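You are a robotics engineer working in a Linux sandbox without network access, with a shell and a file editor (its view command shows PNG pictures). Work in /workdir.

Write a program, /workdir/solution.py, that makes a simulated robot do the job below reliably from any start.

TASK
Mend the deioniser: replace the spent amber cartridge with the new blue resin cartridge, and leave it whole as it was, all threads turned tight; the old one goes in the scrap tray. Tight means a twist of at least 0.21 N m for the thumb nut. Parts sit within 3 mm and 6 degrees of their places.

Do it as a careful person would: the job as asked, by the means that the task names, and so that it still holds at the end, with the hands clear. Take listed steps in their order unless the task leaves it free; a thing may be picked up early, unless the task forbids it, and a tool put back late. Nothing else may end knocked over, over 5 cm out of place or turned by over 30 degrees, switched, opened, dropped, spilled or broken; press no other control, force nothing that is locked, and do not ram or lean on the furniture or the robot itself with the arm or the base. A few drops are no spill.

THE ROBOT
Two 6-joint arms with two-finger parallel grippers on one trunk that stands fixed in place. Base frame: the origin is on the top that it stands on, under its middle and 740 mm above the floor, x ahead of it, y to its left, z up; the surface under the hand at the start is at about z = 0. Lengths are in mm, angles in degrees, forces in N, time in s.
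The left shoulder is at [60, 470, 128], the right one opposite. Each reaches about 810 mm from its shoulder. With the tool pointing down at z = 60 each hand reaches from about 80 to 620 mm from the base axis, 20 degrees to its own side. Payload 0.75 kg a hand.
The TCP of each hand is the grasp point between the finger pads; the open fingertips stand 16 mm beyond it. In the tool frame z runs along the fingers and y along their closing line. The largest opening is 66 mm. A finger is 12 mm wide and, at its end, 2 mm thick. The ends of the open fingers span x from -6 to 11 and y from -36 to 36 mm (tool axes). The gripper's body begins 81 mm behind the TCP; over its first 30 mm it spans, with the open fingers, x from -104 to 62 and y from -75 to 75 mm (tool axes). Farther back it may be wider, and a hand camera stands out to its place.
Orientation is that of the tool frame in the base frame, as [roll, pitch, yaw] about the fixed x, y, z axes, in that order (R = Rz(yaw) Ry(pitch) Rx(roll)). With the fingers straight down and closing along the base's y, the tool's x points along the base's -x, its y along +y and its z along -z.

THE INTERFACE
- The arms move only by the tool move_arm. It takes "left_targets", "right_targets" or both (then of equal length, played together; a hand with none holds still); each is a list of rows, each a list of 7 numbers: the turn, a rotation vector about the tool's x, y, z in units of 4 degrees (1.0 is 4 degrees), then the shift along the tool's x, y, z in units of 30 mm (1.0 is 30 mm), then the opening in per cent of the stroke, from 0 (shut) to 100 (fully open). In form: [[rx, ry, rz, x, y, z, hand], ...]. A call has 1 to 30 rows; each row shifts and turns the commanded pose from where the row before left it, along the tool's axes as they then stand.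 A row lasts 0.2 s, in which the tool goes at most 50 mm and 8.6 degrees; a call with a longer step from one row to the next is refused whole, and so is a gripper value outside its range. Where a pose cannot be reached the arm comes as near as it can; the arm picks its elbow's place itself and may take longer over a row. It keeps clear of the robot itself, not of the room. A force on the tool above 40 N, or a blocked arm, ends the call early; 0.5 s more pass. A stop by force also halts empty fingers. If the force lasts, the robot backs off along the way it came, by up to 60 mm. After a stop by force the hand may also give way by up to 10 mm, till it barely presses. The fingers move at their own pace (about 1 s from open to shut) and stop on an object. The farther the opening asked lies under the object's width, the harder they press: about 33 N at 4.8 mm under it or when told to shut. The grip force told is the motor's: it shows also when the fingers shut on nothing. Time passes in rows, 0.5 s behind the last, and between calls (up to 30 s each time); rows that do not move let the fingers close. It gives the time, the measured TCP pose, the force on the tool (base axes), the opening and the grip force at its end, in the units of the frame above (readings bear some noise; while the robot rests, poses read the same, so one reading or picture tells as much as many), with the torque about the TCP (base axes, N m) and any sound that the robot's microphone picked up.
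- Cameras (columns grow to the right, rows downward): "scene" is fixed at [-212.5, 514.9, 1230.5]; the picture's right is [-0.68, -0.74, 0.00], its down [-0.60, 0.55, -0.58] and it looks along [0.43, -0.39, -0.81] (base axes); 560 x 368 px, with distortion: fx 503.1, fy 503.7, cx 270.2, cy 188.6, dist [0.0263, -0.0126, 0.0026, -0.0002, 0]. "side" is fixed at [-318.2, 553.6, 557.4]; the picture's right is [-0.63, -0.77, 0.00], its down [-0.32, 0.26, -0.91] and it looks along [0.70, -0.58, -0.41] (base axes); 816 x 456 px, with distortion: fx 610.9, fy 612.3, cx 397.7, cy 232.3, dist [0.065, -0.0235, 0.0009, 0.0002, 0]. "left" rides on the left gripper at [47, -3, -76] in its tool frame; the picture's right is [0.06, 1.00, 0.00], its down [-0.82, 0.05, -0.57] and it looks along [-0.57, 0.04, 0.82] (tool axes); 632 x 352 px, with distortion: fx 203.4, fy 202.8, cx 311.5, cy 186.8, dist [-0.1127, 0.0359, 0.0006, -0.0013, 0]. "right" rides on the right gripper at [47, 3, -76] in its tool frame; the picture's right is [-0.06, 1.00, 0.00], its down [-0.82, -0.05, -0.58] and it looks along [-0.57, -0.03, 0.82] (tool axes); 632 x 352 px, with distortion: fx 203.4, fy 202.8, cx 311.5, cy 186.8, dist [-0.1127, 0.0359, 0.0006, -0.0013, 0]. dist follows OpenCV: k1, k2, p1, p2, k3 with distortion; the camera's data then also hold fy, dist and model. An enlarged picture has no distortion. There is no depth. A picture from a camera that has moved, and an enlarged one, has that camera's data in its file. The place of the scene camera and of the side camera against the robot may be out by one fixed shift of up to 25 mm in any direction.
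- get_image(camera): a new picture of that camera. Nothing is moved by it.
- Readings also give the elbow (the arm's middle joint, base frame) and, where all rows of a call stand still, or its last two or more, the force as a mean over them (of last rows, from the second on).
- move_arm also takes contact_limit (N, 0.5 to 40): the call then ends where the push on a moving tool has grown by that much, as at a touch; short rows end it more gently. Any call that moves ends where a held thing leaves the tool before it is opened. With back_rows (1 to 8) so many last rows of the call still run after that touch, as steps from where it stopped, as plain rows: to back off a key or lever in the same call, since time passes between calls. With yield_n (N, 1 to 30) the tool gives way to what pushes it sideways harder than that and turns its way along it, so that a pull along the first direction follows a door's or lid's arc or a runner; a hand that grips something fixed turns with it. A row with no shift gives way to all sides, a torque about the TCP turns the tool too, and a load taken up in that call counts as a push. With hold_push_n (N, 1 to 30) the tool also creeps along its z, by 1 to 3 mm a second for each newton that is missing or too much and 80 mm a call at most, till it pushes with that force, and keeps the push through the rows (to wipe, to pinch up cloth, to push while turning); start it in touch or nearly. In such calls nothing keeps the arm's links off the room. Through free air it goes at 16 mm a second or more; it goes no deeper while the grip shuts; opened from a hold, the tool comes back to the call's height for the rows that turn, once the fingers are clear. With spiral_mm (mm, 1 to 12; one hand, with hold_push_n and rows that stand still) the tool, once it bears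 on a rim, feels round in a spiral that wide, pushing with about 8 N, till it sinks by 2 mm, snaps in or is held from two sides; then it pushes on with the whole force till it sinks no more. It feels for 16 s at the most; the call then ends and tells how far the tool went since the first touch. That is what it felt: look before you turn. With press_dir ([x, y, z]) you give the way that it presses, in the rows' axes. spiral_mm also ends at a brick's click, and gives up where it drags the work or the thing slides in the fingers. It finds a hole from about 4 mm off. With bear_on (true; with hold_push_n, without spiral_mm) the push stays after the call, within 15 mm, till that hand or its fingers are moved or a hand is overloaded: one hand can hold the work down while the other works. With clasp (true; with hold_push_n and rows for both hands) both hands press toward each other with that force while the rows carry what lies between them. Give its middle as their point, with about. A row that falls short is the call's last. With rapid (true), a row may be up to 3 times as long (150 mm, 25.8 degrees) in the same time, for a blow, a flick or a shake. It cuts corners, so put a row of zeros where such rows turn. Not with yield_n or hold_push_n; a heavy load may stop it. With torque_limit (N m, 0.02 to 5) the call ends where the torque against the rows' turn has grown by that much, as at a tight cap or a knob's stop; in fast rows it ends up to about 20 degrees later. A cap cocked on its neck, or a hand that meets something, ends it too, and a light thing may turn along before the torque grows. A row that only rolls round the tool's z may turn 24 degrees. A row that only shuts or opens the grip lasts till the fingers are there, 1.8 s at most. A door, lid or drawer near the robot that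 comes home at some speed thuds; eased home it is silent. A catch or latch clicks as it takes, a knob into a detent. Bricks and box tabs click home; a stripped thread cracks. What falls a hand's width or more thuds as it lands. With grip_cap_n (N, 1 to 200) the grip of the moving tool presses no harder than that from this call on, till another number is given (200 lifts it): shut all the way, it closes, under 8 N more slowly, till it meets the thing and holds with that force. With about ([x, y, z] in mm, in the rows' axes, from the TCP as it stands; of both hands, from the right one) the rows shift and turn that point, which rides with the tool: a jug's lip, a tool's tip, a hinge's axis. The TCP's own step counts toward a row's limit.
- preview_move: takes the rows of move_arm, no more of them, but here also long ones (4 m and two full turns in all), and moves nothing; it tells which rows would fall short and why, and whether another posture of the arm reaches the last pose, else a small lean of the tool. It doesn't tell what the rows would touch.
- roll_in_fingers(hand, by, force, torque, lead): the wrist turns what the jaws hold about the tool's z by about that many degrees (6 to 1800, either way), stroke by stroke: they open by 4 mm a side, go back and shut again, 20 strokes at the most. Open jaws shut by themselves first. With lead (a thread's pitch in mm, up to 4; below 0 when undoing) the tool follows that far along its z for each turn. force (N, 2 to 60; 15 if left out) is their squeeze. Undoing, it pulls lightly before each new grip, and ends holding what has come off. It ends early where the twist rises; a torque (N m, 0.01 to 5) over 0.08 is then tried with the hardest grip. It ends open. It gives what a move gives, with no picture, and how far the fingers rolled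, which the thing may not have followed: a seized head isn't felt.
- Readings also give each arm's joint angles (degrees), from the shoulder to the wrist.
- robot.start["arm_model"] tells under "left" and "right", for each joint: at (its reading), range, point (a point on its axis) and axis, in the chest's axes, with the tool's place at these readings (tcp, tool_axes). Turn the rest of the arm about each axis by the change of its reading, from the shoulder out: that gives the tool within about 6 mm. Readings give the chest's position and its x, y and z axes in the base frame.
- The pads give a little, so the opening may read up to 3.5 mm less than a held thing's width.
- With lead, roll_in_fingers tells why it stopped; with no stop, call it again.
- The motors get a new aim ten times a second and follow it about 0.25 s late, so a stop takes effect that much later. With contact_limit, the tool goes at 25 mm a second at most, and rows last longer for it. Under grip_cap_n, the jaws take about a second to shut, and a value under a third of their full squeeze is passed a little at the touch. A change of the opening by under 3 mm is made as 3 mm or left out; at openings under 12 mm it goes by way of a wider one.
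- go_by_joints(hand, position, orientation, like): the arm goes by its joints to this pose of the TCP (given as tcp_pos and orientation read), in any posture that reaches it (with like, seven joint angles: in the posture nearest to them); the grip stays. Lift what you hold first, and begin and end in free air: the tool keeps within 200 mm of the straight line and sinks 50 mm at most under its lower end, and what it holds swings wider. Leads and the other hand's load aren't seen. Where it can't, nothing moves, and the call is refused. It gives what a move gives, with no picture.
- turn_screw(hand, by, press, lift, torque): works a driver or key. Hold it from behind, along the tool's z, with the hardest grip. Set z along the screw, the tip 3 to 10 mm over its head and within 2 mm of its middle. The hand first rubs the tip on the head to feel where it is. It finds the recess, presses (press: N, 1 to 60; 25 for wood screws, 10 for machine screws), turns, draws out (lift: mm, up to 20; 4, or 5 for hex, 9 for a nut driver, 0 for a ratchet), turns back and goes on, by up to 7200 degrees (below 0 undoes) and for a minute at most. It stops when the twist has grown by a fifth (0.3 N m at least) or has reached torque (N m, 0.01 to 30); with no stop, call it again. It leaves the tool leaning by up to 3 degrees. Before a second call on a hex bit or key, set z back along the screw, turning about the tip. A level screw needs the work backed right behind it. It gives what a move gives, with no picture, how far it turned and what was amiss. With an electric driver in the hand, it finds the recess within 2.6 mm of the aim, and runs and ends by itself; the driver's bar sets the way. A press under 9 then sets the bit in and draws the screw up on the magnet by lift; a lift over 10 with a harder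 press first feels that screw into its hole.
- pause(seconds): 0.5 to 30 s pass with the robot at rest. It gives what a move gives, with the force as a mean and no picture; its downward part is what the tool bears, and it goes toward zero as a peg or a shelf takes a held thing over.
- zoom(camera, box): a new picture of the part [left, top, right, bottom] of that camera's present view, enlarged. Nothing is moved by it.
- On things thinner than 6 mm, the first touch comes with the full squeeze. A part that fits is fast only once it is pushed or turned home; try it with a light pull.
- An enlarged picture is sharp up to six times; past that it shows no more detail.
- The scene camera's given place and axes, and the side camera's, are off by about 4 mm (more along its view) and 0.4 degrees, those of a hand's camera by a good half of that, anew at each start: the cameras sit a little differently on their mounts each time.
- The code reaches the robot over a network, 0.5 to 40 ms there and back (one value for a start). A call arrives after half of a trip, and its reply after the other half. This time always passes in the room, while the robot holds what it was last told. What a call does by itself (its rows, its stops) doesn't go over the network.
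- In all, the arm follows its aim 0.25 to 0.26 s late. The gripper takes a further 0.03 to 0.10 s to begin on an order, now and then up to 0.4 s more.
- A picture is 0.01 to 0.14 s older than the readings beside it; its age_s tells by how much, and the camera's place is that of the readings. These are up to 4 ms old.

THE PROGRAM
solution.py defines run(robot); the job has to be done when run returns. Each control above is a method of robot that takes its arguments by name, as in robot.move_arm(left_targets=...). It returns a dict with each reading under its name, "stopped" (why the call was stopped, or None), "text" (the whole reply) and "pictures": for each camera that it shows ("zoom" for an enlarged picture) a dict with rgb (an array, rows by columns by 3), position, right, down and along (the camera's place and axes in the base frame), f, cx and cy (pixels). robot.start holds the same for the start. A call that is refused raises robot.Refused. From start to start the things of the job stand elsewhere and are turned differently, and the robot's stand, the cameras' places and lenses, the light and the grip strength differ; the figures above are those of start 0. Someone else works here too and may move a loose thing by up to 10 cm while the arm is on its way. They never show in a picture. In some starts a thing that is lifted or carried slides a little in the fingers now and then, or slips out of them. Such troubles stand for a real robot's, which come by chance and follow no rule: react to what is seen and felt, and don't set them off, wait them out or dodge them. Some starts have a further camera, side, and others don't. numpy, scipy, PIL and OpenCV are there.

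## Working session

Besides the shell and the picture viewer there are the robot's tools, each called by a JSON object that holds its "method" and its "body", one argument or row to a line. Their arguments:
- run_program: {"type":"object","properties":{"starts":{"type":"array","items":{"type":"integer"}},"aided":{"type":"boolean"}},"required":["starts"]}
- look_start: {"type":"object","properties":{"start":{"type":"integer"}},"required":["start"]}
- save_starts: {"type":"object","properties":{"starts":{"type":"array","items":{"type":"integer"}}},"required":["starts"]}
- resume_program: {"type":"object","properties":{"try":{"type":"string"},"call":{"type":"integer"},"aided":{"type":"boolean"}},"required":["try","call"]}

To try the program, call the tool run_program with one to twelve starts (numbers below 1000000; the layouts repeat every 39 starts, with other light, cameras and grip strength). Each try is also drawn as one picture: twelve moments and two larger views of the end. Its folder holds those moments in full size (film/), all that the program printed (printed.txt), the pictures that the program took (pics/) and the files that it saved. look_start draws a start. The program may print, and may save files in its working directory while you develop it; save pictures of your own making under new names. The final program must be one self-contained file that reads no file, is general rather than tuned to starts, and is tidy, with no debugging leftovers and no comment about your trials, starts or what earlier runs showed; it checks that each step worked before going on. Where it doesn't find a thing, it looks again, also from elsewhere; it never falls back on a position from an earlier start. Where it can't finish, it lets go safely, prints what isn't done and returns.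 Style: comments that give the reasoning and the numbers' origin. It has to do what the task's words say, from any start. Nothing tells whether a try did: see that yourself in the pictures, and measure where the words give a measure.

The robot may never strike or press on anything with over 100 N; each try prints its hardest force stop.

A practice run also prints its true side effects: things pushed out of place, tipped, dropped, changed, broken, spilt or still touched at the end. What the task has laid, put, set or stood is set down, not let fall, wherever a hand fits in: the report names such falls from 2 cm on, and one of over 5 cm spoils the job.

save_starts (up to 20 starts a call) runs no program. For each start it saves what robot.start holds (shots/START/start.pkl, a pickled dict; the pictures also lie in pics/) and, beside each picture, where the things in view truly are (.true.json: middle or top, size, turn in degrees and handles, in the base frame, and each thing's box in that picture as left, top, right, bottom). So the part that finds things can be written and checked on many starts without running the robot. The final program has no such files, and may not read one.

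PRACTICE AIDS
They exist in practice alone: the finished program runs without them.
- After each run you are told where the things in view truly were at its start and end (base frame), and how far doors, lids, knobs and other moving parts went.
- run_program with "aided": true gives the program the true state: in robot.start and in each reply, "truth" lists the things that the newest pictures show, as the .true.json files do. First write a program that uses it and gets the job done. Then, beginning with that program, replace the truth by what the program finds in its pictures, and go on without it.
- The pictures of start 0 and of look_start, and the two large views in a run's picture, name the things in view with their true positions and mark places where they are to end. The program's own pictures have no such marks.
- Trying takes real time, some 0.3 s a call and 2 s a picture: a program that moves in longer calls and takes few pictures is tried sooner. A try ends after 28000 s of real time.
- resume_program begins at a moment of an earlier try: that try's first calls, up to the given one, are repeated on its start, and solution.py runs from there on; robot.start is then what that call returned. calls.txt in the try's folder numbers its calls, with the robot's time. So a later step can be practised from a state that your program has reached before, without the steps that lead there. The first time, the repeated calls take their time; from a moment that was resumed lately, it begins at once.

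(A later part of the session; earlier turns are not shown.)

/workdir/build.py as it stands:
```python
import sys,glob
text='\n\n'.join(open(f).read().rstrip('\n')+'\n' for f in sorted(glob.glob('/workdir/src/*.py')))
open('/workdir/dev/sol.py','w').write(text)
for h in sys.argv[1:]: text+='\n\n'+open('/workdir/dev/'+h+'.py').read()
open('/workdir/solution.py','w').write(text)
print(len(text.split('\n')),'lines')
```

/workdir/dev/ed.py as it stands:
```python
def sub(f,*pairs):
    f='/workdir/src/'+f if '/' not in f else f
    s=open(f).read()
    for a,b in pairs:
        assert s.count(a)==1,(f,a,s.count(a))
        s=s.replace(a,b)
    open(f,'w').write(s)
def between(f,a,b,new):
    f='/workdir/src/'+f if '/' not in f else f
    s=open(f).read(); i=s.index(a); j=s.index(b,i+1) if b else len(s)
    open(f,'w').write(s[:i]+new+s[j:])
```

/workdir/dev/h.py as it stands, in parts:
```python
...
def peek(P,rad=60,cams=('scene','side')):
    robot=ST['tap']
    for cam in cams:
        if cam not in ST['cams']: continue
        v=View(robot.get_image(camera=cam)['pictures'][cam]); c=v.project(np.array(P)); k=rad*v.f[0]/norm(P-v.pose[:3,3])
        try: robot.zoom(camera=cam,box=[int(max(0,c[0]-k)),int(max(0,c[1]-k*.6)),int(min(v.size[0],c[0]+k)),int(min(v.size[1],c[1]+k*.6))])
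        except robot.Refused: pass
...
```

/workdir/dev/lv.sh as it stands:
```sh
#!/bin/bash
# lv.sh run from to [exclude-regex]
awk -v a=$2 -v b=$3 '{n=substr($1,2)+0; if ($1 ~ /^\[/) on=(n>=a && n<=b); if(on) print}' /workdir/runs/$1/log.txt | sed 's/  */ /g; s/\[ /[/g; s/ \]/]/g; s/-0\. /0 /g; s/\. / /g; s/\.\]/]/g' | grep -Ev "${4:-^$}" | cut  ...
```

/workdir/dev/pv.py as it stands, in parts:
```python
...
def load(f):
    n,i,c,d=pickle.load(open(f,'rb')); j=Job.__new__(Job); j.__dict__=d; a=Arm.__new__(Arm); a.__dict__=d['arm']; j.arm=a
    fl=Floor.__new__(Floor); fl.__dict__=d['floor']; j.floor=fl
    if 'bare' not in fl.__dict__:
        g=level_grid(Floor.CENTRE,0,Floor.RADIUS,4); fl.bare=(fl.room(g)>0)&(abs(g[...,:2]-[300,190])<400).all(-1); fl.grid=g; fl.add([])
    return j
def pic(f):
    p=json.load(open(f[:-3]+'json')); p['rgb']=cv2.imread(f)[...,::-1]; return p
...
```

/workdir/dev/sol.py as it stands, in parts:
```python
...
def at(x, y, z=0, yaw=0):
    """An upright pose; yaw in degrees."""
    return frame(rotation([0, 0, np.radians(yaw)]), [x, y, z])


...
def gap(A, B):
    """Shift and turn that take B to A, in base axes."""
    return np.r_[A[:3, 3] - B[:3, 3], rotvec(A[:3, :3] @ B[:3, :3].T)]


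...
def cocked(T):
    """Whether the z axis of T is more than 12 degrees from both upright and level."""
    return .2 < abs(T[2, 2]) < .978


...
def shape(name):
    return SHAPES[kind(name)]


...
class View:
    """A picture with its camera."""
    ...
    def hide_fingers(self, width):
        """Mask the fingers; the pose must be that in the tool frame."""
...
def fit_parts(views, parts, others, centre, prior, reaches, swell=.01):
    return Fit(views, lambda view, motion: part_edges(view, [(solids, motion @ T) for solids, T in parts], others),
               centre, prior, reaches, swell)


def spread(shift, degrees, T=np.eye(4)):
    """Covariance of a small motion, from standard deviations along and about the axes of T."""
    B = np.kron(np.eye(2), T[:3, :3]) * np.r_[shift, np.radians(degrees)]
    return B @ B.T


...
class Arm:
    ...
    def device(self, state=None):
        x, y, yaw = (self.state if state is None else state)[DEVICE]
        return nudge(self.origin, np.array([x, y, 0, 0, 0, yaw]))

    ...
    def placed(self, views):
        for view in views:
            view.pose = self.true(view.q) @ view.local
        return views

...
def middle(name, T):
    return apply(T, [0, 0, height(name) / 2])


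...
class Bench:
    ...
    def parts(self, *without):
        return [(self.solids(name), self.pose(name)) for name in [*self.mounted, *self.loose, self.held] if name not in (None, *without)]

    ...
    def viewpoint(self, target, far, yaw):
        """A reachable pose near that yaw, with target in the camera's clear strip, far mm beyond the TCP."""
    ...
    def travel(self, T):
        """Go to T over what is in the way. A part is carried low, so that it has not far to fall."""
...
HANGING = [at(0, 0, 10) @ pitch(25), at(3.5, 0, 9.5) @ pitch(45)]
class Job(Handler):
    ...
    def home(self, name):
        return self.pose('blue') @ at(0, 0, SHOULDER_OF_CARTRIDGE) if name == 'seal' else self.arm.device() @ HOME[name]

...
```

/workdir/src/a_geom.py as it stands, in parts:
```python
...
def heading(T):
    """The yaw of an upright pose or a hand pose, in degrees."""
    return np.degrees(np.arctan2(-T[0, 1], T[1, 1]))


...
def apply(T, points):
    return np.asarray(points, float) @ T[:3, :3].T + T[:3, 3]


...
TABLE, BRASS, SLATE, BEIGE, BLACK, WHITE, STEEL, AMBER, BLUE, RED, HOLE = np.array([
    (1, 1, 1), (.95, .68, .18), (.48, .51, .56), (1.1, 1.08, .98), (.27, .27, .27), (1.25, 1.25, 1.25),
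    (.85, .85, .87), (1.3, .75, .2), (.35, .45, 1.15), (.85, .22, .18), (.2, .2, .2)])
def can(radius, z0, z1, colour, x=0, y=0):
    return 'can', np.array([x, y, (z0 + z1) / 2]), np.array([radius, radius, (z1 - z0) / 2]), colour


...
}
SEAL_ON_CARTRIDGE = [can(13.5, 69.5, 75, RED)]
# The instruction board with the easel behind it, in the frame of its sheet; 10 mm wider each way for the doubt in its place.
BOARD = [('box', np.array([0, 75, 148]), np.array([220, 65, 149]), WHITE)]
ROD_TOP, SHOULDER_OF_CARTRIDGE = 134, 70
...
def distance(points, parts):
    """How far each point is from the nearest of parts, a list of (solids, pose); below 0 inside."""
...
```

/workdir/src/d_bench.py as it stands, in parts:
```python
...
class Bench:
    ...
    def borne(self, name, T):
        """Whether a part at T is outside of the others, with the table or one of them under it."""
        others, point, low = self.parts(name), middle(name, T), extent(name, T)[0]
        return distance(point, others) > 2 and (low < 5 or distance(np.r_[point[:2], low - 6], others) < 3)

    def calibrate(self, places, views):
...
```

```bash
cd /workdir && cat > dev/t19.py <<'E'
import sys; sys.path.insert(0,'/workdir/dev')
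from pv import *
import sol,re
from multiprocessing import Pool
def one(a):
    d,st=a
    try:
        j=load(f'{d}/step{st:02d}.pkl'); j.__dict__.setdefault('fixtures',[])
        fs=sorted(glob.glob(d+'/pics/*.png'),key=lambda f:int(os.path.basename(f).split('_')[0]))
        arm=j.arm; best=None
        # the last whole + zoom pair taken at the saved pose
        for f,g in zip(fs,fs[1:]):
            if 'left' in f and 'zoom' in g:
                p=json.load(open(f[:-3]+'json')); e=norm(np.array(p['position'])-(arm.read@inv(arm.mount)@arm.w['local'])[:3,3])
                if e<.5: best=(f,g)
        if not best: return
        w=View(pic(best[0])); z=View(pic(best[1]),w.grey); z.zoom=z.f[0]/w.f[0]; vs=[w,z]
        for v in vs:
            v.pose=v.local=arm.mount@inv(arm.read)@v.pose; v.q=arm.q; v.width=arm.width; v.hide_fingers(arm.width)
        arm.placed(vs); j.seal_rides=False; H=j.loose['seal']=j.home('seal'); others=j.parts('seal'); out=[]
        for T in [H]+[H@at(0,0,0,t)@P for t in range(0,360,30) for P in HANGING]:
            f=fit_parts(vs,[(shape('seal'),T)],others,middle('seal',T),spread([2,2,4],[6,6,1]),(9,6,4,2,2),.25); R=f.motion@T
            out.append((f.score*f.count,f.score,np.degrees(np.arccos(R[2,2])),cocked(R),gap(R,H)[:3]))
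        c=max([o for o in out if o[3]],key=lambda o:o[0]); l=out[0]
        return '%s %d level %.2f m%d t%d %s cocked %.2f m%d t%d ratio %.2f'%(os.path.basename(d),st,l[1],l[0],l[2],l[4],c[1],c[0],c[2],c[0]/max(l[0],1))
    except Exception as e: return None
ds=[(d,s) for p in sys.argv[1:] for d in sorted(glob.glob('/workdir/runs/'+p+'*')) for s in (7,10) if os.path.exists(f'{d}/step{s:02d}.pkl')]
R=[r for r in Pool(6).map(one,ds) if r]
print(len(ds),len(R))
R.sort(key=lambda r:-float(r.split()[-1])); print('\n'.join(R[:14]))
print('lowest level'); R.sort(key=lambda r:float(r.split()[3])); print('\n'.join(R[:12]))
print('max tilt'); R.sort(key=lambda r:-int(r.split()[5][1:])); print('\n'.join(R[:6]))
E
nproc; time python dev/t19.py 064 072 074 075 083 085 086
```

```text
2
96 96
086_start1008 7 level 0.72 m52 t1 [-1. -0.  3.] cocked 0.98 m109 t27 ratio 2.09
083_start118 10 level 0.90 m100 t1 [-1.  0.  2.] cocked 1.00 m138 t24 ratio 1.38
064_start63 10 level 0.90 m100 t1 [0. 1. 2.] cocked 1.00 m137 t24 ratio 1.37
083_start235 10 level 0.87 m94 t0 [-0.  0.  1.] cocked 1.00 m129 t25 ratio 1.37
074_start113 7 level 0.89 m104 t0 [0. 1. 2.] cocked 1.00 m140 t24 ratio 1.34
074_start112 10 level 0.90 m101 t1 [-1.  0.  1.] cocked 1.00 m134 t24 ratio 1.32
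083_start289 10 level 0.91 m106 t1 [-0.  0.  2.] cocked 1.00 m140 t24 ratio 1.32
074_start110 10 level 0.91 m104 t1 [-0.  1.  2.] cocked 1.00 m138 t24 ratio 1.31
074_start108 10 level 0.91 m99 t0 [0. 0. 2.] cocked 1.00 m129 t24 ratio 1.30
083_start241 10 level 0.92 m106 t0 [-0.  1.  2.] cocked 1.00 m139 t24 ratio 1.30
064_start66 7 level 0.91 m110 t0 [-0.  1.  2.] cocked 1.00 m141 t24 ratio 1.28
074_start105 7 level 0.92 m110 t0 [-0.  1.  2.] cocked 1.00 m142 t24 ratio 1.28
075_start121 7 level 0.91 m113 t2 [-0. -1.  2.] cocked 1.00 m145 t24 ratio 1.28
083_start118 7 level 0.91 m113 t1 [-1. -0.  2.] cocked 1.00 m145 t24 ratio 1.28
lowest level
086_start1008 7 level 0.72 m52 t1 [-1. -0.  3.] cocked 0.98 m109 t27 ratio 2.09
083_start235 10 level 0.87 m94 t0 [-0.  0.  1.] cocked 1.00 m129 t25 ratio 1.37
074_start113 7 level 0.89 m104 t0 [0. 1. 2.] cocked 1.00 m140 t24 ratio 1.34
083_start118 10 level 0.90 m100 t1 [-1.  0.  2.] cocked 1.00 m138 t24 ratio 1.38
064_start63 10 level 0.90 m100 t1 [0. 1. 2.] cocked 1.00 m137 t24 ratio 1.37
074_start112 10 level 0.90 m101 t1 [-1.  0.  1.] cocked 1.00 m134 t24 ratio 1.32
064_start61 7 level 0.90 m113 t1 [-0. -0.  2.] cocked 1.00 m144 t24 ratio 1.27
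075_start121 10 level 0.90 m106 t0 [-0. -1.  2.] cocked 1.00 m132 t25 ratio 1.24
064_start68 7 level 0.90 m109 t0 [-1.  1.  2.] cocked 1.00 m132 t25 ratio 1.21
083_start235 7 level 0.90 m110 t1 [-1.  0.  2.] cocked 1.00 m128 t25 ratio 1.16
075_start120 10 level 0.90 m101 t0 [-1.  1.  2.] cocked 1.00 m117 t25 ratio 1.15
064_start59 10 level 0.90 m103 t1 [0. 1. 1.] cocked 1.00 m118 t25 ratio 1.14
max tilt
075_start121 7 level 0.91 m113 t2 [-0. -1.  2.] cocked 1.00 m145 t24 ratio 1.28
075_start123 7 level 0.91 m111 t2 [-1.  1.  2.] cocked 1.00 m140 t25 ratio 1.26
064_start58 7 level 0.93 m116 t2 [-1. -0.  2.] cocked 1.00 m143 t25 ratio 1.22
074_start110 7 level 0.93 m118 t2 [-1.  1.  2.] cocked 1.00 m145 t24 ratio 1.22
083_start286 7 level 0.93 m118 t2 [-1.  1.  2.] cocked 1.00 m143 t25 ratio 1.21
074_start106 10 level 0.95 m117 t2 [-1.  1.  2.] cocked 1.00 m142 t24 ratio 1.21
real	1m37.041s
user	3m6.181s
sys	0m0.879s
```

```bash
cd /workdir && cat > dev/x10.py <<'E'
def extra(job):
    job.travel(job.viewpoint(apply(job.arm.device(), [0, 0, 100]), 100, heading(job.arm.device()) + 90))
    peek(apply(job.arm.device(),[0,0,90]),70)
    r=ST['tap'].get_image(camera='left')
    print([(t['name'],t.get('centre'),t.get('tilt')) for t in r['truth'] if 'seal' in t['name'] or 'head' in t['name']])
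E
cat > dev/cfg.json <<'E'
{"draw":0,"resume":"086_start1008/step07.pkl","last":11}
E
python build.py h x10; tail -3 runs/086_start1008/calls.txt
```

```text
2030 lines
415 546.5 s zoom
416 546.8 s get_image
417 546.9 s zoom
```

{"method": "resume_program", "body": {
  "try": "086_start1008",
  "call": 417,
  "aided": true
}}

```text
start 1008: the program ran to its end; ended at 762 s after 192 calls; force stops 0; side effects: none; picture: runs/087_start1008/film.png
truly, at the start (base frame, mm): deioniser base middle [316.0, 161.0, 67.0], turned -91.0 degrees; carbon cartridge middle [316.0, 219.0, 64.0], turned -91.0 degrees; blue resin cartridge middle [211.0, 44.0, 42.0], turned -170.0 degrees; fine filter cartridge middle [315.0, 103.0, 64.0], turned -91.0 degrees; deioniser head middle [316.0, 161.0, 105.0], turned -91.0 degrees; pressure sleeve middle [317.0, 261.0, 118.0], turned -91.0 degrees; pressure sleeve middle [315.0, 61.0, 118.0], turned -91.0 degrees; thumb nut middle [317.0, 261.0, 131.0], turned -91.0 degrees; thumb nut middle [315.0, 61.0, 131.0], turned -91.0 degrees; spent amber cartridge middle [316.0, 161.0, 64.0], turned -91.0 degrees; spent tray top [182.0, -98.0, 4.0], turned -83.0 degrees; scrap tray middle [182.0, -98.0, 12.0], turned -83.0 degrees; leaflet middle [531.0, 181.0, 133.0], turned -92.0 degrees; turbidity probe middle [265.0, -285.0, 37.0], turned -90.0 degrees; acidity probe middle [310.0, -285.0, 37.0], turned -90.0 degrees; oxygen probe middle [220.0, -285.0, 37.0], turned -90.0 degrees
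truly, at the end (base frame, mm): deioniser base middle [315.0, 161.0, 67.0], turned -90.0 degrees; carbon cartridge middle [315.0, 219.0, 64.0], turned -90.0 degrees; cartridge seal middle [315.0, 219.0, 95.0], turned -90.0 degrees; blue resin cartridge middle [315.0, 162.0, 64.0], turned 176.0 degrees; cartridge seal middle [315.0, 161.0, 95.0], turned 136.0 degrees; fine filter cartridge middle [314.0, 103.0, 64.0], turned -90.0 degrees; cartridge seal middle [315.0, 103.0, 95.0], turned -90.0 degrees; deioniser head middle [315.0, 161.0, 105.0], turned -90.0 degrees; pressure sleeve middle [280.0, 387.0, 5.0], turned -75.0 degrees; pressure sleeve middle [128.0, 51.0, 5.0], turned -180.0 degrees; thumb nut middle [354.0, 372.0, 8.0], turned 180.0 degrees; thumb nut middle [93.0, 149.0, 8.0], turned 131.0 degrees; spent amber cartridge middle [150.0, -90.0, 46.0], turned -129.0 degrees; spent tray top [182.0, -98.0, 4.0], turned -83.0 degrees; leaflet middle [531.0, 181.0, 133.0], turned -92.0 degrees; battery middle [248.0, -355.0, 30.0], turned -90.0 degrees
8@445 9@488 10@555 11@603 [('cartridge seal', [315.0, 219.0, 95.0], 0), ('cartridge seal', [315.0, 161.0, 95.0], 180), ('cartridge seal', [315.0, 103.0, 95.0], 0), ('deioniser head', [315.0, 161.0, 105.0], 0)]
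real 163 s cpu 30
```

```bash
cd /workdir && dev/lv.sh 087_start1008 445 610 "send dev|settle" | cut -c1-160
```

```text
[445] ex amber [0.3 -0.8 0.3 0 0 -0] sc 0.95/316 L0.92 
[445] == STEP 8 put_on blue
[446] travel [211.2 38.9 117.5] roll -49 r 456 err [1.4 0.9 7.7 -0.6 -0.5 0]
[449] ex blue [-7 0.6 0.1 -0.2 0 -0] sc 0.47/263 L0.37 of 9 first 0.47 total None
[450] travel [191.6 98.8 222] roll 0 r 393 err [0.9 -0.1 2.5 0.1 -0.2 -0.2]
[452] search blue [(array([205.7, 40.9]), 0)]
[453] travel [198.6 61.8 171.5] roll 0 r 431 err [0.4 1.3 0.6 -0.3 -0.2 0.2]
[455] search blue [(array([205.9, 41]), 0)]
[455] SOUGHT blue [205.9 41 0] False
[456] travel [206.4 39.1 117.4] roll -3 r 455 err [1.5 -0.2 -0.6 0.5 0 0.1]
[459] ex blue [-0.9 0.3 0 -0.2 -0.1 0] sc 0.62/325 L0.59 of 9 first 0.62 total [-0.8 0.2 -0]
[461] plunge 30.8 of 30.9 n1 Fz 1.1 z 62.1
[463] grip 0 25 w 38.4 22.7 dev [123.2 -109.6 61.8]
[465] ex blue [-0.2 -0.6 0 -0.2 -0.3 -0] sc 0.58/221 L0.50 
[467] ex blue [-0.1 0 2.6 0 0 -0] sc 0.64/256 L0.62 of 8 first 0.51 total [-0.1 0 -9.4]
[467] hold blue [2.5 -0.4 71.2] [0.1 -0.1] True
[468] travel [319.3 158.1 119.1] roll -10 r 405 err [0.3 2.3 0 0.6 -0.3 -0]
[470] ex blue [0 0.1 -0.7 0 -0.1 0] sc 0.67/345 L0.63 
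[470] hold blue [2.6 -0.2 71.8] [0.1 -0.2] True
[470] sight [-0.1 -0.6 -0.1 0 0 0] sc 0.86/364 L0.85 True 
[479] plunge 11.7 of 12.2 n4 Fz -0.3 z 97.4
[483] plunge 4.5 of 7.5 n4 Fz 8.1 z 92.8
[483] press_home -0.9
[488] sight [-0.2 0.2 -0.2 0.1 0 -0] sc 0.81/957 L0.79 True 
[488] ex blue [-0.1 0.6 0 0.1 -0.1 0] sc 0.68/305 L0.66 
[488] seated blue True [-0.7 -0.1 0 0.1 0.1 0]
[488] == STEP 9 move_seal
[490] sight [0 0 0 0 0 0] sc 0.93/991 L0.91 True 
[490] ex blue [0 0 0 0 0 0] sc 0.93/306 L0.90 
[490] ex seal [-1.9 1.3 -0.4 1.3 2.1 0] sc 0.24/35 L0.11 of 25 first 0.00 total None
[491] travel [319 157.5 144.5] roll -10 r 405 err [-1 -1.2 2.5 -0.1 -0.2 0.2]
[494] ex seal [0.9 0 0 0 0 0] sc 0.32/32 L0.12 of 9 first 0.13 total None
[495] travel [277.7 208.2 222] roll 0 r 340 err [-0.1 -1.8 -0.6 0 0.2 -0.3]
[497] search seal [(array([251.8, 58.5]), 0), (array([251.3, 62.9]), 91)]
[498] travel [249.2 64.1 95.7] roll 0 r 447 err [0 -0.5 1.4 -0.2 0 0.3]
[500] search seal [(array([251.2, 57.8]), 0)]
[500] SOUGHT seal [251.2 57.8 0] False
[501] travel [238.1 57.8 51.2] roll -113 r 449 err [-3.1 -1.7 0.3 -0.4 0.1 -0.2]
[504] ex seal [0.1 -0.4 0.1 0 0 0] sc 1.00/130 L0.98 
[509] plunge 8.3 of 6.9 n2 Fz 0.9 z 18.9
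[511] grip 0 2 w 26.7 1.5 dev [103.2 -71.6 19.2]
[513] ex seal [0 0.1 0 0 0 0] sc 0.90/75 L0.85 
[515] ex seal [-0.3 0.1 1.1 0 0.1 0] sc 1.00/81 L0.96 
[515] hold seal [1.8 -0.2 18.9] [15.3 -0.5] True
[516] travel [110.9 222.5 37.8] roll -146 r 252 err [-2.9 -0.2 1.7 -0.1 0.4 -0.1]
[517] ex seal [-0.1 -0.2 0 0.1 0.1 0] sc 1.00/82 L0.96 
[517] hold seal [1.8 0 19] [15.4 -0.5] True
[520] plunge 7.0 of 13.8 n2 Fz 10.7 z 18.7
[524] travel [114.4 220.3 52.4] roll -147 r 255 err [4.9 1.7 -0.3 0.4 -0.2 0.9]
[527] ex seal [-0.3 -0.1 0.1 0 0 -0] sc 0.89/111 L0.79 
[530] plunge 8.8 of 8.7 n2 Fz 1.1 z 19.0
[532] grip 0 2 w 25.7 2.6 dev [-57.5 -203.9 19]
[534] ex seal [-0.4 0.5 0 0 0 -0] sc 0.76/53 L0.73 
[536] ex seal [0 0 -0.4 0 0 0] sc 0.76/53 L0.72 
[536] hold seal [2.9 -0.1 19.4] [0.1 -0] True
[537] travel [317.9 161.7 141.5] roll -70 r 401 err [4.7 3.8 -4.6 1 -0.3 0.7]
[539] ex seal [-0.1 0.1 -0.7 0 0 -0] sc 0.73/73 L0.63 
[539] hold seal [2.9 -0.2 20.1] [0.1 0] True
[539] sight [-0.3 -0.2 0.1 0 0 -0] sc 0.91/622 L0.87 True 
[539] ex blue [0 -0.1 0 0 0 -0] sc 0.94/265 L0.92 
[545] plunge 10.7 of 11.2 n4 Fz 2.4 z 119.7
[550] plunge 4.3 of 6.2 n4 Fz 8.5 z 110.1
[550] press_home -2.1
[555] sight [0.2 0 0 0 0 -0] sc 0.92/800 L0.90 True 
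[555] ex blue [0.1 -0.1 0 0 0 -0] sc 0.93/345 L0.88 
[555] ex seal [0.4 0.5 1.9 -1.7 0.8 -0] sc 0.95/129 L0.90 
[555] == STEP 10 put_on head
[556] travel [201 218 63] roll -43 r 288 err [2.5 1 0.5 -0.2 -0.1 0.5]
[559] ex head [-0.8 -0.3 0.4 0 0 0.1] sc 0.74/125 L0.69 
[567] plunge 17.8 of 16.6 n2 Fz 0.7 z 19.9
[569] grip 0 40 w 41.9 33.1 dev [-55.5 -117.1 19.6]
[572] ex head [-0.5 0 0.3 0 0 -0] sc 0.75/106 L0.68 
[575] ex head [0 0 -0.2 -0.1 0.1 -0] sc 0.86/120 L0.82 
[575] hold head [2.4 -0.6 19.4] [-0.2 0.9] True
[576] travel [372.5 156.9 170.3] roll -45 r 442 err [3.3 4.7 1.7 0.2 -0.2 0.3]
[578] ex head [0.2 0 -0.4 -0.2 0.1 -0] sc 0.76/104 L0.35 
[578] hold head [2.4 -0.4 19.8] [0 1] True
[578] sight [0.1 0 0.1 0 0 0] sc 0.89/293 L0.84 True 
[592] plunge 13.4 of 12.3 n5 Fz -1.9 z 145.7
[598] plunge 3.4 of 7.2 n5 Fz 11.9 z 116.6
[598] press_home -0.2
[603] sight [0.4 0 0 0 0 0] sc 0.96/256 L0.80 True 
[603] ex head [0.1 0 0.1 -0.1 0 -0] sc 0.99/141 L0.91 
[603] seated head True [0 0.1 0.1 0 -0.1 -0]
[604] travel [308.1 160.2 200.3] roll 50 r 396 err [-0.5 0.6 -0.4 0.1 0.3 0.5]
```

```bash
cd /workdir && cat > dev/cfg.json <<'E'
{"draw":0,"resume":"083_start118/step11.pkl","last":15,"fumble":[["sleeve 1",2,1,0],["sleeve 1",-3,2,0],["sleeve 1",0,5,2],["sleeve 2",1.5,0,0],["nut 1",2,1,0],["nut 1",-3,2,0],["nut 2",0,5,2],["nut 2",1,0,0]]}
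E
python build.py h
```

```text
2023 lines
```

{"method": "resume_program", "body": {
  "try": "083_start118",
  "call": 412,
  "aided": true
}}

```text
start 118: the program ran to its end; ended at 589 s after 57 calls; force stops 0; side effects: none; picture: runs/088_start118/film.png
truly, at the start (base frame, mm): deioniser base middle [280.0, 141.0, 67.0], turned -47.0 degrees; carbon cartridge middle [240.0, 183.0, 64.0], turned -47.0 degrees; blue resin cartridge middle [217.0, 317.0, 42.0], turned 41.0 degrees; fine filter cartridge middle [320.0, 99.0, 64.0], turned -47.0 degrees; deioniser head middle [280.0, 141.0, 105.0], turned -47.0 degrees; pressure sleeve middle [212.0, 214.0, 118.0], turned -47.0 degrees; pressure sleeve middle [349.0, 69.0, 118.0], turned -47.0 degrees; thumb nut middle [212.0, 214.0, 131.0], turned -47.0 degrees; thumb nut middle [349.0, 69.0, 131.0], turned -47.0 degrees; spent amber cartridge middle [280.0, 141.0, 64.0], turned -47.0 degrees; spent tray top [215.0, -99.0, 4.0], turned -101.0 degrees; sonde body middle [340.0, -480.0, 38.0], turned -90.0 degrees; battery middle [248.0, -355.0, 30.0], turned -90.0 degrees; sealing ring middle [215.0, -480.0, 16.0], turned -90.0 degrees; leaflet middle [550.0, 187.0, 133.0], turned -85.0 degrees; battery middle [202.0, -355.0, 30.0], turned -90.0 degrees
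truly, at the end (base frame, mm): deioniser base middle [280.0, 141.0, 67.0], turned -47.0 degrees; carbon cartridge middle [240.0, 183.0, 64.0], turned -46.0 degrees; blue resin cartridge middle [280.0, 141.0, 64.0], turned 9.0 degrees; fine filter cartridge middle [320.0, 99.0, 64.0], turned -47.0 degrees; deioniser head middle [280.0, 141.0, 105.0], turned -47.0 degrees; pressure sleeve middle [208.0, 223.0, 123.0], turned 163.0 degrees; pressure sleeve middle [378.0, 290.0, 5.0], turned -164.0 degrees; thumb nut middle [319.0, 253.0, 8.0], turned -166.0 degrees; thumb nut middle [391.0, 215.0, 8.0], turned -107.0 degrees; spent amber cartridge middle [180.0, -81.0, 46.0], turned -71.0 degrees; spent tray top [215.0, -99.0, 4.0], turned -101.0 degrees; sonde body middle [340.0, -480.0, 38.0], turned -90.0 degrees; battery middle [248.0, -355.0, 30.0], turned -90.0 degrees; sealing ring middle [215.0, -480.0, 16.0], turned -90.0 degrees; battery middle [202.0, -355.0, 30.0], turned -90.0 degrees; seal rest middle [215.0, -480.0, 7.0], turned -90.0 degrees
Trying to put on the sleeve 1: dropped on purpose.
Trying to put on the sleeve 1: there is no room for the hand at the sleeve 1.
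Trying to put on the sleeve 1: there is no room for the hand at the sleeve 1.
Trying to put on the sleeve 1: there is no room for the hand at the sleeve 1.
Trying to put on the sleeve 1: there is no room for the hand at the sleeve 1.
Trying to put on the sleeve 1: there is no room for the hand at the sleeve 1.
FAILED put on the sleeve 1
real 42 s cpu 10
```

```bash
cd /workdir && dev/lv.sh 088_start118 425 610 "send dev|settle" | cut -c1-200; ls runs/088_start118/pics/*.png | xargs -n1 basename | tail -22 | tr '\n' ' '
```

```text
[425] ex sleeve 1 [0 0.1 0.7 0 0.2 -0] sc 0.83/111 L0.65 
[425] hold sleeve 1 [3.7 0.2 18.4] [0 -1.2] True
[426] travel [222.9 202 168.4] roll 12 r 313 err [1.3 1 2.6 -0.1 -0.2 0.1]
[428] ex sleeve 1 [-0.1 -0.1 -0.4 0.2 0.1 -0] sc 0.66/120 L0.48 
[428] hold sleeve 1 [3.7 0 18.8] [-0.2 -1.2] True
[428] sight [-0.3 -0.6 0 0 0 -0] sc 0.92/277 L0.86 True 
[432] grip 0 None w 0.0 11.0 dev [-101.2 1.8 157.1]
[432] FUMBLED sleeve 1 2 1 0
[433] TRUTH deioniser [280 141 67] y-47 t0| pressure [208 223 123] y163 t90| pressure [378 290 5] y-164 t0|
[434] TRUTH deioniser [280 141 67] y-47 t0| carbon ca [240 183 64] y-46 t0| blue resi [280 141 64] y9 t0| fine filt [320 99 64] y-47 t0| deioniser [280 141 105] y-47 t0| 
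[434] XXX dropped on purpose
[436] grip 0 None w 0.0 10.6 dev [-101.3 1.9 157]
[439] travel [255.9 117.5 256.5] roll 104 r 403 err [0.1 -0.4 -0.2 -0.2 0 0.3]
[440] sight [-0.1 0.1 0 0 0 0] sc 0.73/180 L0.69 True 
[441] travel [213.8 215.2 190.1] roll 102 r 297 err [0.9 -0.8 0.8 0 0 -0.2]
[443] sight [0 -0.6 -0.2 0 0 0] sc 0.74/396 L0.56 True 
[443] ex sleeve 1 [-0.1 -0.4 -1.9 0.1 0 -0] sc 0.32/49 L0.20 of 4 first 0.26 total None
[444] travel [209.7 211.1 190.1] roll -76 r 299 err [0.1 0.8 -1 0.6 0.4 -0.2]
[446] sight [-0.3 0 0.3 0 -0.1 -0.1] sc 0.72/425 L0.56 True 
[446] ex sleeve 1 [-0.1 0.1 0.4 -0.1 0.1 0] sc 0.23/40 L0.11 of 4 first 0.27 total None
[447] travel [180.3 266.3 222] roll 0 r 236 err [0.1 0.4 0.2 0.4 0.4 0.4]
[449] search sleeve 1 [(array([191.8, 243.1]), -30), (array([193.9, 244.6]), -60)]
[450] travel [192.4 246.9 105.3] roll 0 r 259 err [-0.4 0.6 -1.5 -0.1 -0.1 -0]
[452] search sleeve 1 [(array([194.8, 237.8]), -150)]
[452] SOUGHT sleeve 1 [194.8 237.8 9.8] False
[452] XX g put_on pick lift approach <run_path>.Trouble: there is no room for the hand at the sleeve 1
[453] TRUTH deioniser [280 141 67] y-47 t0| carbon ca [240 183 64] y-46 t0| blue resi [280 141 64] y9 t0| fine filt [320 99 64] y-47 t0| deioniser [280 141 105] y-47 t0| 
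[453] XXX there is no room for the hand at the sleeve 1
[456] XX g put_on pick lift approach <run_path>.Trouble: there is no room for the hand at the sleeve 1
[457] TRUTH deioniser [280 141 67] y-47 t0| carbon ca [240 183 64] y-46 t0| blue resi [280 141 64] y9 t0| fine filt [320 99 64] y-47 t0| deioniser [280 141 105] y-47 t0| 
[457] XXX there is no room for the hand at the sleeve 1
[460] XX g put_on pick lift approach <run_path>.Trouble: there is no room for the hand at the sleeve 1
[461] TRUTH deioniser [280 141 67] y-47 t0| carbon ca [240 183 64] y-46 t0| blue resi [280 141 64] y9 t0| fine filt [320 99 64] y-47 t0| deioniser [280 141 105] y-47 t0| 
[461] XXX there is no room for the hand at the sleeve 1
[464] XX g put_on pick lift approach <run_path>.Trouble: there is no room for the hand at the sleeve 1
[465] TRUTH deioniser [280 141 67] y-47 t0| carbon ca [240 183 64] y-46 t0| blue resi [280 141 64] y9 t0| fine filt [320 99 64] y-47 t0| deioniser [280 141 105] y-47 t0| 
[465] XXX there is no room for the hand at the sleeve 1
[468] XX g put_on pick lift approach <run_path>.Trouble: there is no room for the hand at the sleeve 1
[469] TRUTH deioniser [280 141 67] y-47 t0| carbon ca [240 183 64] y-46 t0| blue resi [280 141 64] y9 t0| fine filt [320 99 64] y-47 t0| deioniser [280 141 105] y-47 t0| 
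[469] XXX there is no room for the hand at the sleeve 1
461_left.png 462_zoom.png 469_zoom.png 471_zoom.png 473_left.png 474_zoom.png 479_scene.png 480_scene.png 486_left.png 488_left.png 489_zoom.png 491_left.png 492_zoom.png 494_left.png 495_zoom.png 497_left.png 498_zoom.png 499_scene.png 503_scene.png 507_scene.png 511_scene.png 515_scene.png 
```

```bash
cd /workdir && cat > dev/mm.py <<'E'
import cv2,numpy as np,sys
run=sys.argv[1]; ims=[]
for f in sys.argv[2:]:
    im=cv2.imread(f'/workdir/runs/{run}/pics/{f}.png' if '.jpg' not in f else f'/workdir/runs/{run}/{f}'); im=cv2.resize(im,(500,280)); cv2.putText(im,f,(5,20),0,.7,(0,0,255),2); ims.append(im)
while len(ims)%3: ims.append(0*ims[0])
cv2.imwrite('/workdir/v/m.png',np.vstack([np.hstack(ims[i:i+3]) for i in range(0,len(ims),3)]))
E
python dev/mm.py 088_start118 489_zoom 492_zoom 494_left 495_zoom 497_left 498_zoom
```

```text
(no output)
```

View /workdir/v/m.png

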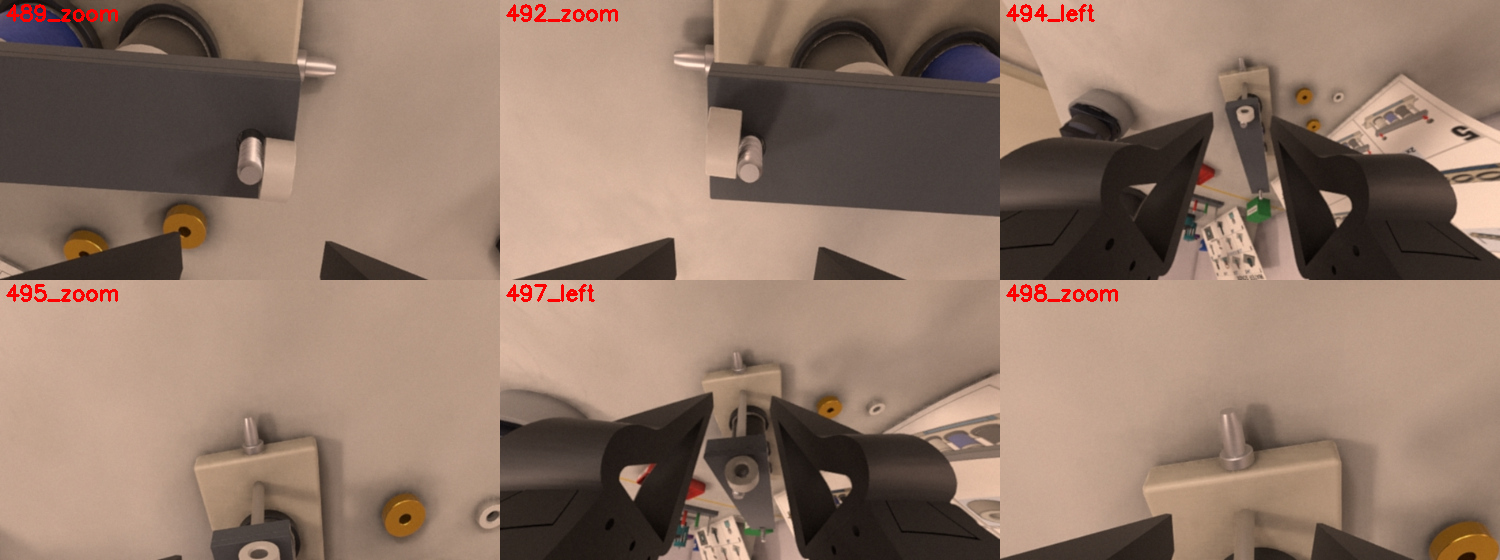

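```bash
cd /workdir && python - <<'E'
import sys; sys.path.insert(0,'dev')
from ed import *
sub('a_geom.py',('''SEAL_ON_CARTRIDGE = [can(13.5, 69.5, 75, RED)]
''','''SEAL_ON_CARTRIDGE = [can(13.5, 69.5, 75, RED)]
PORTS = [can(10, 0, 22, STEEL, x) for x in (-131, 131)]  # round the hose ports at the base's ends, which look like sleeves
'''))
sub('d_bench.py',('''        return distance(point, others) > 2 and (low < 5 or distance(np.r_[point[:2], low - 6], others) < 3)
''','''        return (distance(point, others + [(PORTS, self.arm.device())]) > 2
                and (low < 5 or distance(np.r_[point[:2], low - 6], others) < 3))
'''))
E
python build.py h
```

```text
2025 lines
```

{"method": "resume_program", "body": {
  "try": "083_start118",
  "call": 412,
  "aided": true
}}

```text
start 118: the program ran to its end; ended at 1128 s after 405 calls; force stops 0; side effects: none; picture: runs/089_start118/film.png
truly, at the start (base frame, mm): deioniser base middle [280.0, 141.0, 67.0], turned -47.0 degrees; carbon cartridge middle [240.0, 183.0, 64.0], turned -47.0 degrees; blue resin cartridge middle [217.0, 317.0, 42.0], turned 41.0 degrees; fine filter cartridge middle [320.0, 99.0, 64.0], turned -47.0 degrees; deioniser head middle [280.0, 141.0, 105.0], turned -47.0 degrees; pressure sleeve middle [212.0, 214.0, 118.0], turned -47.0 degrees; pressure sleeve middle [349.0, 69.0, 118.0], turned -47.0 degrees; thumb nut middle [212.0, 214.0, 131.0], turned -47.0 degrees; thumb nut middle [349.0, 69.0, 131.0], turned -47.0 degrees; spent amber cartridge middle [280.0, 141.0, 64.0], turned -47.0 degrees; spent tray top [215.0, -99.0, 4.0], turned -101.0 degrees; sonde body middle [340.0, -480.0, 38.0], turned -90.0 degrees; battery middle [248.0, -355.0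, 30.0], turned -90.0 degrees; sealing ring middle [215.0, -480.0, 16.0], turned -90.0 degrees; leaflet middle [550.0, 187.0, 133.0], turned -85.0 degrees; battery middle [202.0, -355.0, 30.0], turned -90.0 degrees
truly, at the end (base frame, mm): deioniser base middle [280.0, 141.0, 67.0], turned -47.0 degrees; carbon cartridge middle [240.0, 183.0, 64.0], turned -46.0 degrees; blue resin cartridge middle [280.0, 141.0, 64.0], turned 9.0 degrees; fine filter cartridge middle [320.0, 99.0, 64.0], turned -47.0 degrees; deioniser head middle [280.0, 141.0, 105.0], turned -47.0 degrees; pressure sleeve middle [137.0, 383.0, 5.0], turned -111.0 degrees; pressure sleeve middle [378.0, 290.0, 5.0], turned -164.0 degrees; thumb nut middle [319.0, 253.0, 8.0], turned -166.0 degrees; thumb nut middle [391.0, 215.0, 8.0], turned -107.0 degrees; spent amber cartridge middle [180.0, -81.0, 46.0], turned -71.0 degrees; spent tray top [215.0, -99.0, 4.0], turned -101.0 degrees; sonde body middle [340.0, -480.0, 38.0], turned -90.0 degrees; battery middle [248.0, -355.0, 30.0], turned -90.0 degrees; sealing ring middle [215.0, -480.0, 16.0], turned -90.0 degrees; battery middle [202.0, -355.0, 30.0], turned -90.0 degrees; seal rest middle [215.0, -480.0, 7.0], turned -90.0 degrees
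Trying to put on the sleeve 1: dropped on purpose.
Trying to put on the sleeve 1: the sleeve 1 was not found again.
Trying to put on the sleeve 1: the sleeve 1 was not found again.
Trying to put on the sleeve 1: the sleeve 1 was not found again.
Trying to put on the sleeve 1: the sleeve 1 was not found again.
Trying to put on the sleeve 1: dropped on purpose.
Trying to put on the sleeve 1: dropped on purpose.
Trying to put on the sleeve 1: a place is out of reach.
Trying to put on the sleeve 1: a place is out of reach.
Trying to put on the sleeve 1: a place is out of reach.
Trying to put on the sleeve 1: a place is out of reach.
Trying to put on the sleeve 1: a place is out of reach.
FAILED put on the sleeve 1
real 364 s cpu 100
```

```bash
cd /workdir && dev/lv.sh 089_start118 432 900 "send dev|settle|TRUTH deioniser \[280 141 67\] y-47 t0\| carbon| sight " | cut -c1-150 | awk 'NR<45 || /XX|FUMB|TRUTH|SOUGHT|hold/' ; echo ....;  dev/lv.sh 089_start118 770 900 "send dev|TRUTH" | cut -c1-150 | tail -40
```

```text
[434] grip 0 None w 0.0 11.2 dev [-99.7 1 157.9]
[434] FUMBLED sleeve 1 2 1 0
[435] TRUTH deioniser [280 141 67] y-47 t0| pressure [207 222 123] y122 t90| pressure [378 290 5] y-164 t0|
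[436] XXX dropped on purpose
[438] grip 0 None w 0.0 11.2 dev [-99.7 0.8 158.1]
[441] travel [256 117.5 256.5] roll 104 r 403 err [0.5 0.1 -0.2 -0.4 -0.1 0.4]
[443] travel [213.8 215.1 190.1] roll 102 r 297 err [1.2 1.1 1.5 0.1 -0.2 -0.4]
[445] ex sleeve 1 [0 -0.2 -0.8 0.1 0 -0] sc 0.33/31 L0.23 of 4 first 0.33 total None
[446] travel [209.7 211.1 190.1] roll -76 r 298 err [0.3 1.1 0.2 0.5 0 -0.3]
[448] ex sleeve 1 [0.4 -0.2 -1.1 0.1 0.1 0] sc 0.25/41 L0.22 of 4 first 0.30 total None
[449] travel [180.3 266.4 222] roll 0 r 236 err [-0.5 0.6 -0.4 0.2 0.5 0.3]
[451] search sleeve 1 []
[452] travel [181.5 159.5 222] roll 129 r 333 err [-1.6 -0.3 0.6 -0.5 0.1 -0.2]
[454] search sleeve 1 []
[456] travel [273.5 213.9 222] roll -129 r 333 err [0.6 1.3 -1.8 0.5 -0.2 -0]
[458] search sleeve 1 [(array([123 , 231.2]), 120)]
[459] travel [118.7 242.4 105.3] roll 0 r 234 err [-0.1 -1.5 2 -0.3 0.2 0.6]
[461] search sleeve 1 []
[462] travel [230 340 300] roll 22 r 213 err [0.4 -0.1 -0.3 0.5 0.3 0.3]
[464] search sleeve 1 [(array([520.7, 357.7]), 150), (array([518.8, 370]), -120)]
[465] travel [230 340 300] roll 22 r 213 err [1 -0.3 -1.2 0.3 -0.1 -0.1]
[467] search sleeve 1 []
[468] travel [250 120 300] roll 71 r 398 err [1.3 -0.9 -1.9 -0.4 0.5 0.1]
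[470] search sleeve 1 [(array([479.9, -26.5]), 121), (array([482.7, -34]), 89)]
[471] travel [454 -8.9 101.7] roll 20 r 620 err [-2.1 -0.2 -3.7 0.2 -0.1 -0.4]
[473] search sleeve 1 [(array([504.9, -40.8]), 81)]
[474] travel [250 120 300] roll 71 r 398 err [-3 1.3 3.2 0 0.2 -0.4]
[476] search sleeve 1 []
[477] search sleeve 1 []
[478] travel [420 440 300] roll 34 r 361 err [2.1 0.8 1.3 0.8 -0.6 -0]
[480] search sleeve 1 [(array([473.3, 367.3]), -178), (array([467 , 366.2]), -2)]
[481] travel [442.3 373.8 101.7] roll 0 r 394 err [1.6 0.9 -2.2 0.3 0.2 0.1]
[483] search sleeve 1 [(array([445.6, 377.1]), 91), (array([445.4, 387]), -89)]
[484] travel [240 560 300] roll -116 r 201 err [-2.4 -1.2 3.7 0.8 -0.1 -0.2]
[486] search sleeve 1 []
[487] search sleeve 1 [(array([453.3, 625.7]), -89), (array([458.2, 606.4]), 92)]
[488] travel [447.8 625.4 105.3] roll -60 r 417 err [-5.1 6.8 -6.7 -0.3 0.6 0.8]
[490] search sleeve 1 []
[491] travel [180 140 300] roll -49 r 351 err [1.9 2.7 4.4 -1.3 1.3 0.6]
[493] search sleeve 1 []
[494] travel [0 140 300] roll 100 r 335 err [0.3 0.3 4.4 -0.2 0.1 0.4]
[496] search sleeve 1 []
[497] search sleeve 1 [(array([-27.4, -49.2]), -30), (array([-24.9, -48]), -60)]
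[498] !! None ["left hand out of reach, approached as far as the arm can: row 10 (row 10: the arm would meet the robot's body; short by 7.0 mm and 4.0
[501] XXX the sleeve 1 was not found again
[548] XXX the sleeve 1 was not found again
[595] XXX the sleeve 1 was not found again
[644] XXX the sleeve 1 was not found again
[656] SOUGHT sleeve 1 [210.9 218 122.8] False
[672] hold sleeve 1 [-2 -0.3 10.7] [57.3 0.2] True
[675] hold sleeve 1 [-2 -0.2 8.4] [57.3 0.3] True
[697] hold sleeve 1 [-0.1 0 14.8] [36 0.2] True
[699] hold sleeve 1 [-0.1 -0.1 11.9] [35.9 0.2] True
[718] hold sleeve 1 [2.2 -0.3 21] [0.1 0.3] True
[721] hold sleeve 1 [2.2 -0.4 22.6] [0 0.3] True
[725] FUMBLED sleeve 1 -3 2 0
[726] TRUTH deioniser [280 141 67] y-47 t0| pressure [212 214 118] y156 t0| pressure [378 290 5] y-164 t0|
[727] XXX dropped on purpose
[737] SOUGHT sleeve 1 [211.9 213.2 114.5] True
[751] hold sleeve 1 [4.6 0.2 20] [-0.6 -0.1] True
[754] hold sleeve 1 [4.6 0.3 19.5] [-1 -0.1] True
[758] FUMBLED sleeve 1 0 5 2
[759] TRUTH deioniser [280 141 67] y-47 t0| pressure [137 383 5] y-111 t180| pressure [378 290 5] y-164 t0|
[760] XXX dropped on purpose
[785] SOUGHT sleeve 1 [143.2 385.3 9.8] False
[786] XX g put_on pick lift approach g travel follow_ follow g send <run_path>.Trouble: a place is out of reach
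[787] XXX a place is out of reach
[800] SOUGHT sleeve 1 [137.6 382 0] False
[801] XX g put_on pick lift approach g travel follow_ follow g send <run_path>.Trouble: a place is out of reach
[802] XXX a place is out of reach
[806] XX g put_on pick lift approach g travel follow_ follow g send <run_path>.Trouble: a place is out of reach
[807] XXX a place is out of reach
[811] XX g put_on pick lift approach g travel follow_ follow g send <run_path>.Trouble: a place is out of reach
[812] XXX a place is out of reach
[816] XX g put_on pick lift approach g travel follow_ follow g send <run_path>.Trouble: a place is out of reach
[817] XXX a place is out of reach
....
[770] travel [209.7 211.1 190.1] roll -76 r 298 err [1.3 0.9 -0.4 0.7 0.4 -0.2]
[772] sight [-0.2 0 0.2 0.1 0 0] sc 0.74/436 L0.63 True 
[772] ex sleeve 1 [0.3 0.4 -2 -0.2 0.1 -0] sc 0.31/29 L0.22 of 4 first 0.31 total None
[773] travel [180.4 266.2 222] roll 0 r 236 err [0.9 -0.2 1.2 0.1 0.8 0.1]
[775] search sleeve 1 []
[776] travel [181.5 159.4 222] roll 129 r 333 err [-3.1 -0.9 0.8 -0.3 -0.7 0.1]
[778] search sleeve 1 []
[780] travel [273.5 213.8 222] roll -129 r 333 err [1.6 -0.2 -1 0.3 -0.1 -0.2]
[782] search sleeve 1 [(array([136.8, 382.4]), 0), (array([136.8, 382.5]), 0)]
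[783] travel [158.1 358.1 95.1] roll 0 r 148 err [3.1 2.6 -0.5 0.1 -0.2 0.4]
[785] search sleeve 1 [(array([143.2, 385.3]), -150), (array([137.7, 382.1]), 0)]
[785] SOUGHT sleeve 1 [143.2 385.3 9.8] False
[786] !! None ["left hand out of reach, approached as far as the arm can: row 3 (row 3: the arm would meet the robot's body; short by 31.0 mm and 1.0 
[786] XX g put_on pick lift approach g travel follow_ follow g send <run_path>.Trouble: a place is out of reach
[787] XXX a place is out of reach
[791] travel [145.5 371.4 65.8] roll -10 r 130 err [3.7 1.7 0.4 -0.4 -0.2 1.3]
[794] ex sleeve 1 [-0.4 0 0 0 0 0.5] sc 0.47/71 L0.43 of 9 first 0.47 total None
[795] travel [166.9 361.1 227.9] roll 0 r 152 err [1.7 2.7 1.5 0 0.1 1.4]
[797] search sleeve 1 [(array([137.6, 382.6]), 0), (array([134.6, 388.1]), -62)]
[798] travel [159 358.5 95.1] roll 0 r 149 err [-0.8 1 -1 0 0.1 -0.2]
[800] search sleeve 1 [(array([137.6, 382]), 0)]
[800] SOUGHT sleeve 1 [137.6 382 0] False
[801] !! None ["left hand out of reach, approached as far as the arm can: row 5 (row 5: the arm would meet the robot's body; short by 4.0 mm and 0.0 d
[801] XX g put_on pick lift approach g travel follow_ follow g send <run_path>.Trouble: a place is out of reach
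[802] XXX a place is out of reach
[806] !! None ["left hand out of reach, approached as far as the arm can: row 3 (row 3: the arm would meet the robot's body; short by 20.0 mm and 0.0 
[806] XX g put_on pick lift approach g travel follow_ follow g send <run_path>.Trouble: a place is out of reach
[807] XXX a place is out of reach
[811] !! None ["left hand out of reach, approached as far as the arm can: row 3 (row 3: the arm would meet the robot's body; short by 14.0 mm and 0.0 
[811] XX g put_on pick lift approach g travel follow_ follow g send <run_path>.Trouble: a place is out of reach
[812] XXX a place is out of reach
[816] !! None ["left hand out of reach, approached as far as the arm can: row 3 (row 3: the arm would meet the robot's body; short by 14.0 mm and 0.0 
[816] XX g put_on pick lift approach g travel follow_ follow g send <run_path>.Trouble: a place is out of reach
[817] XXX a place is out of reach
```

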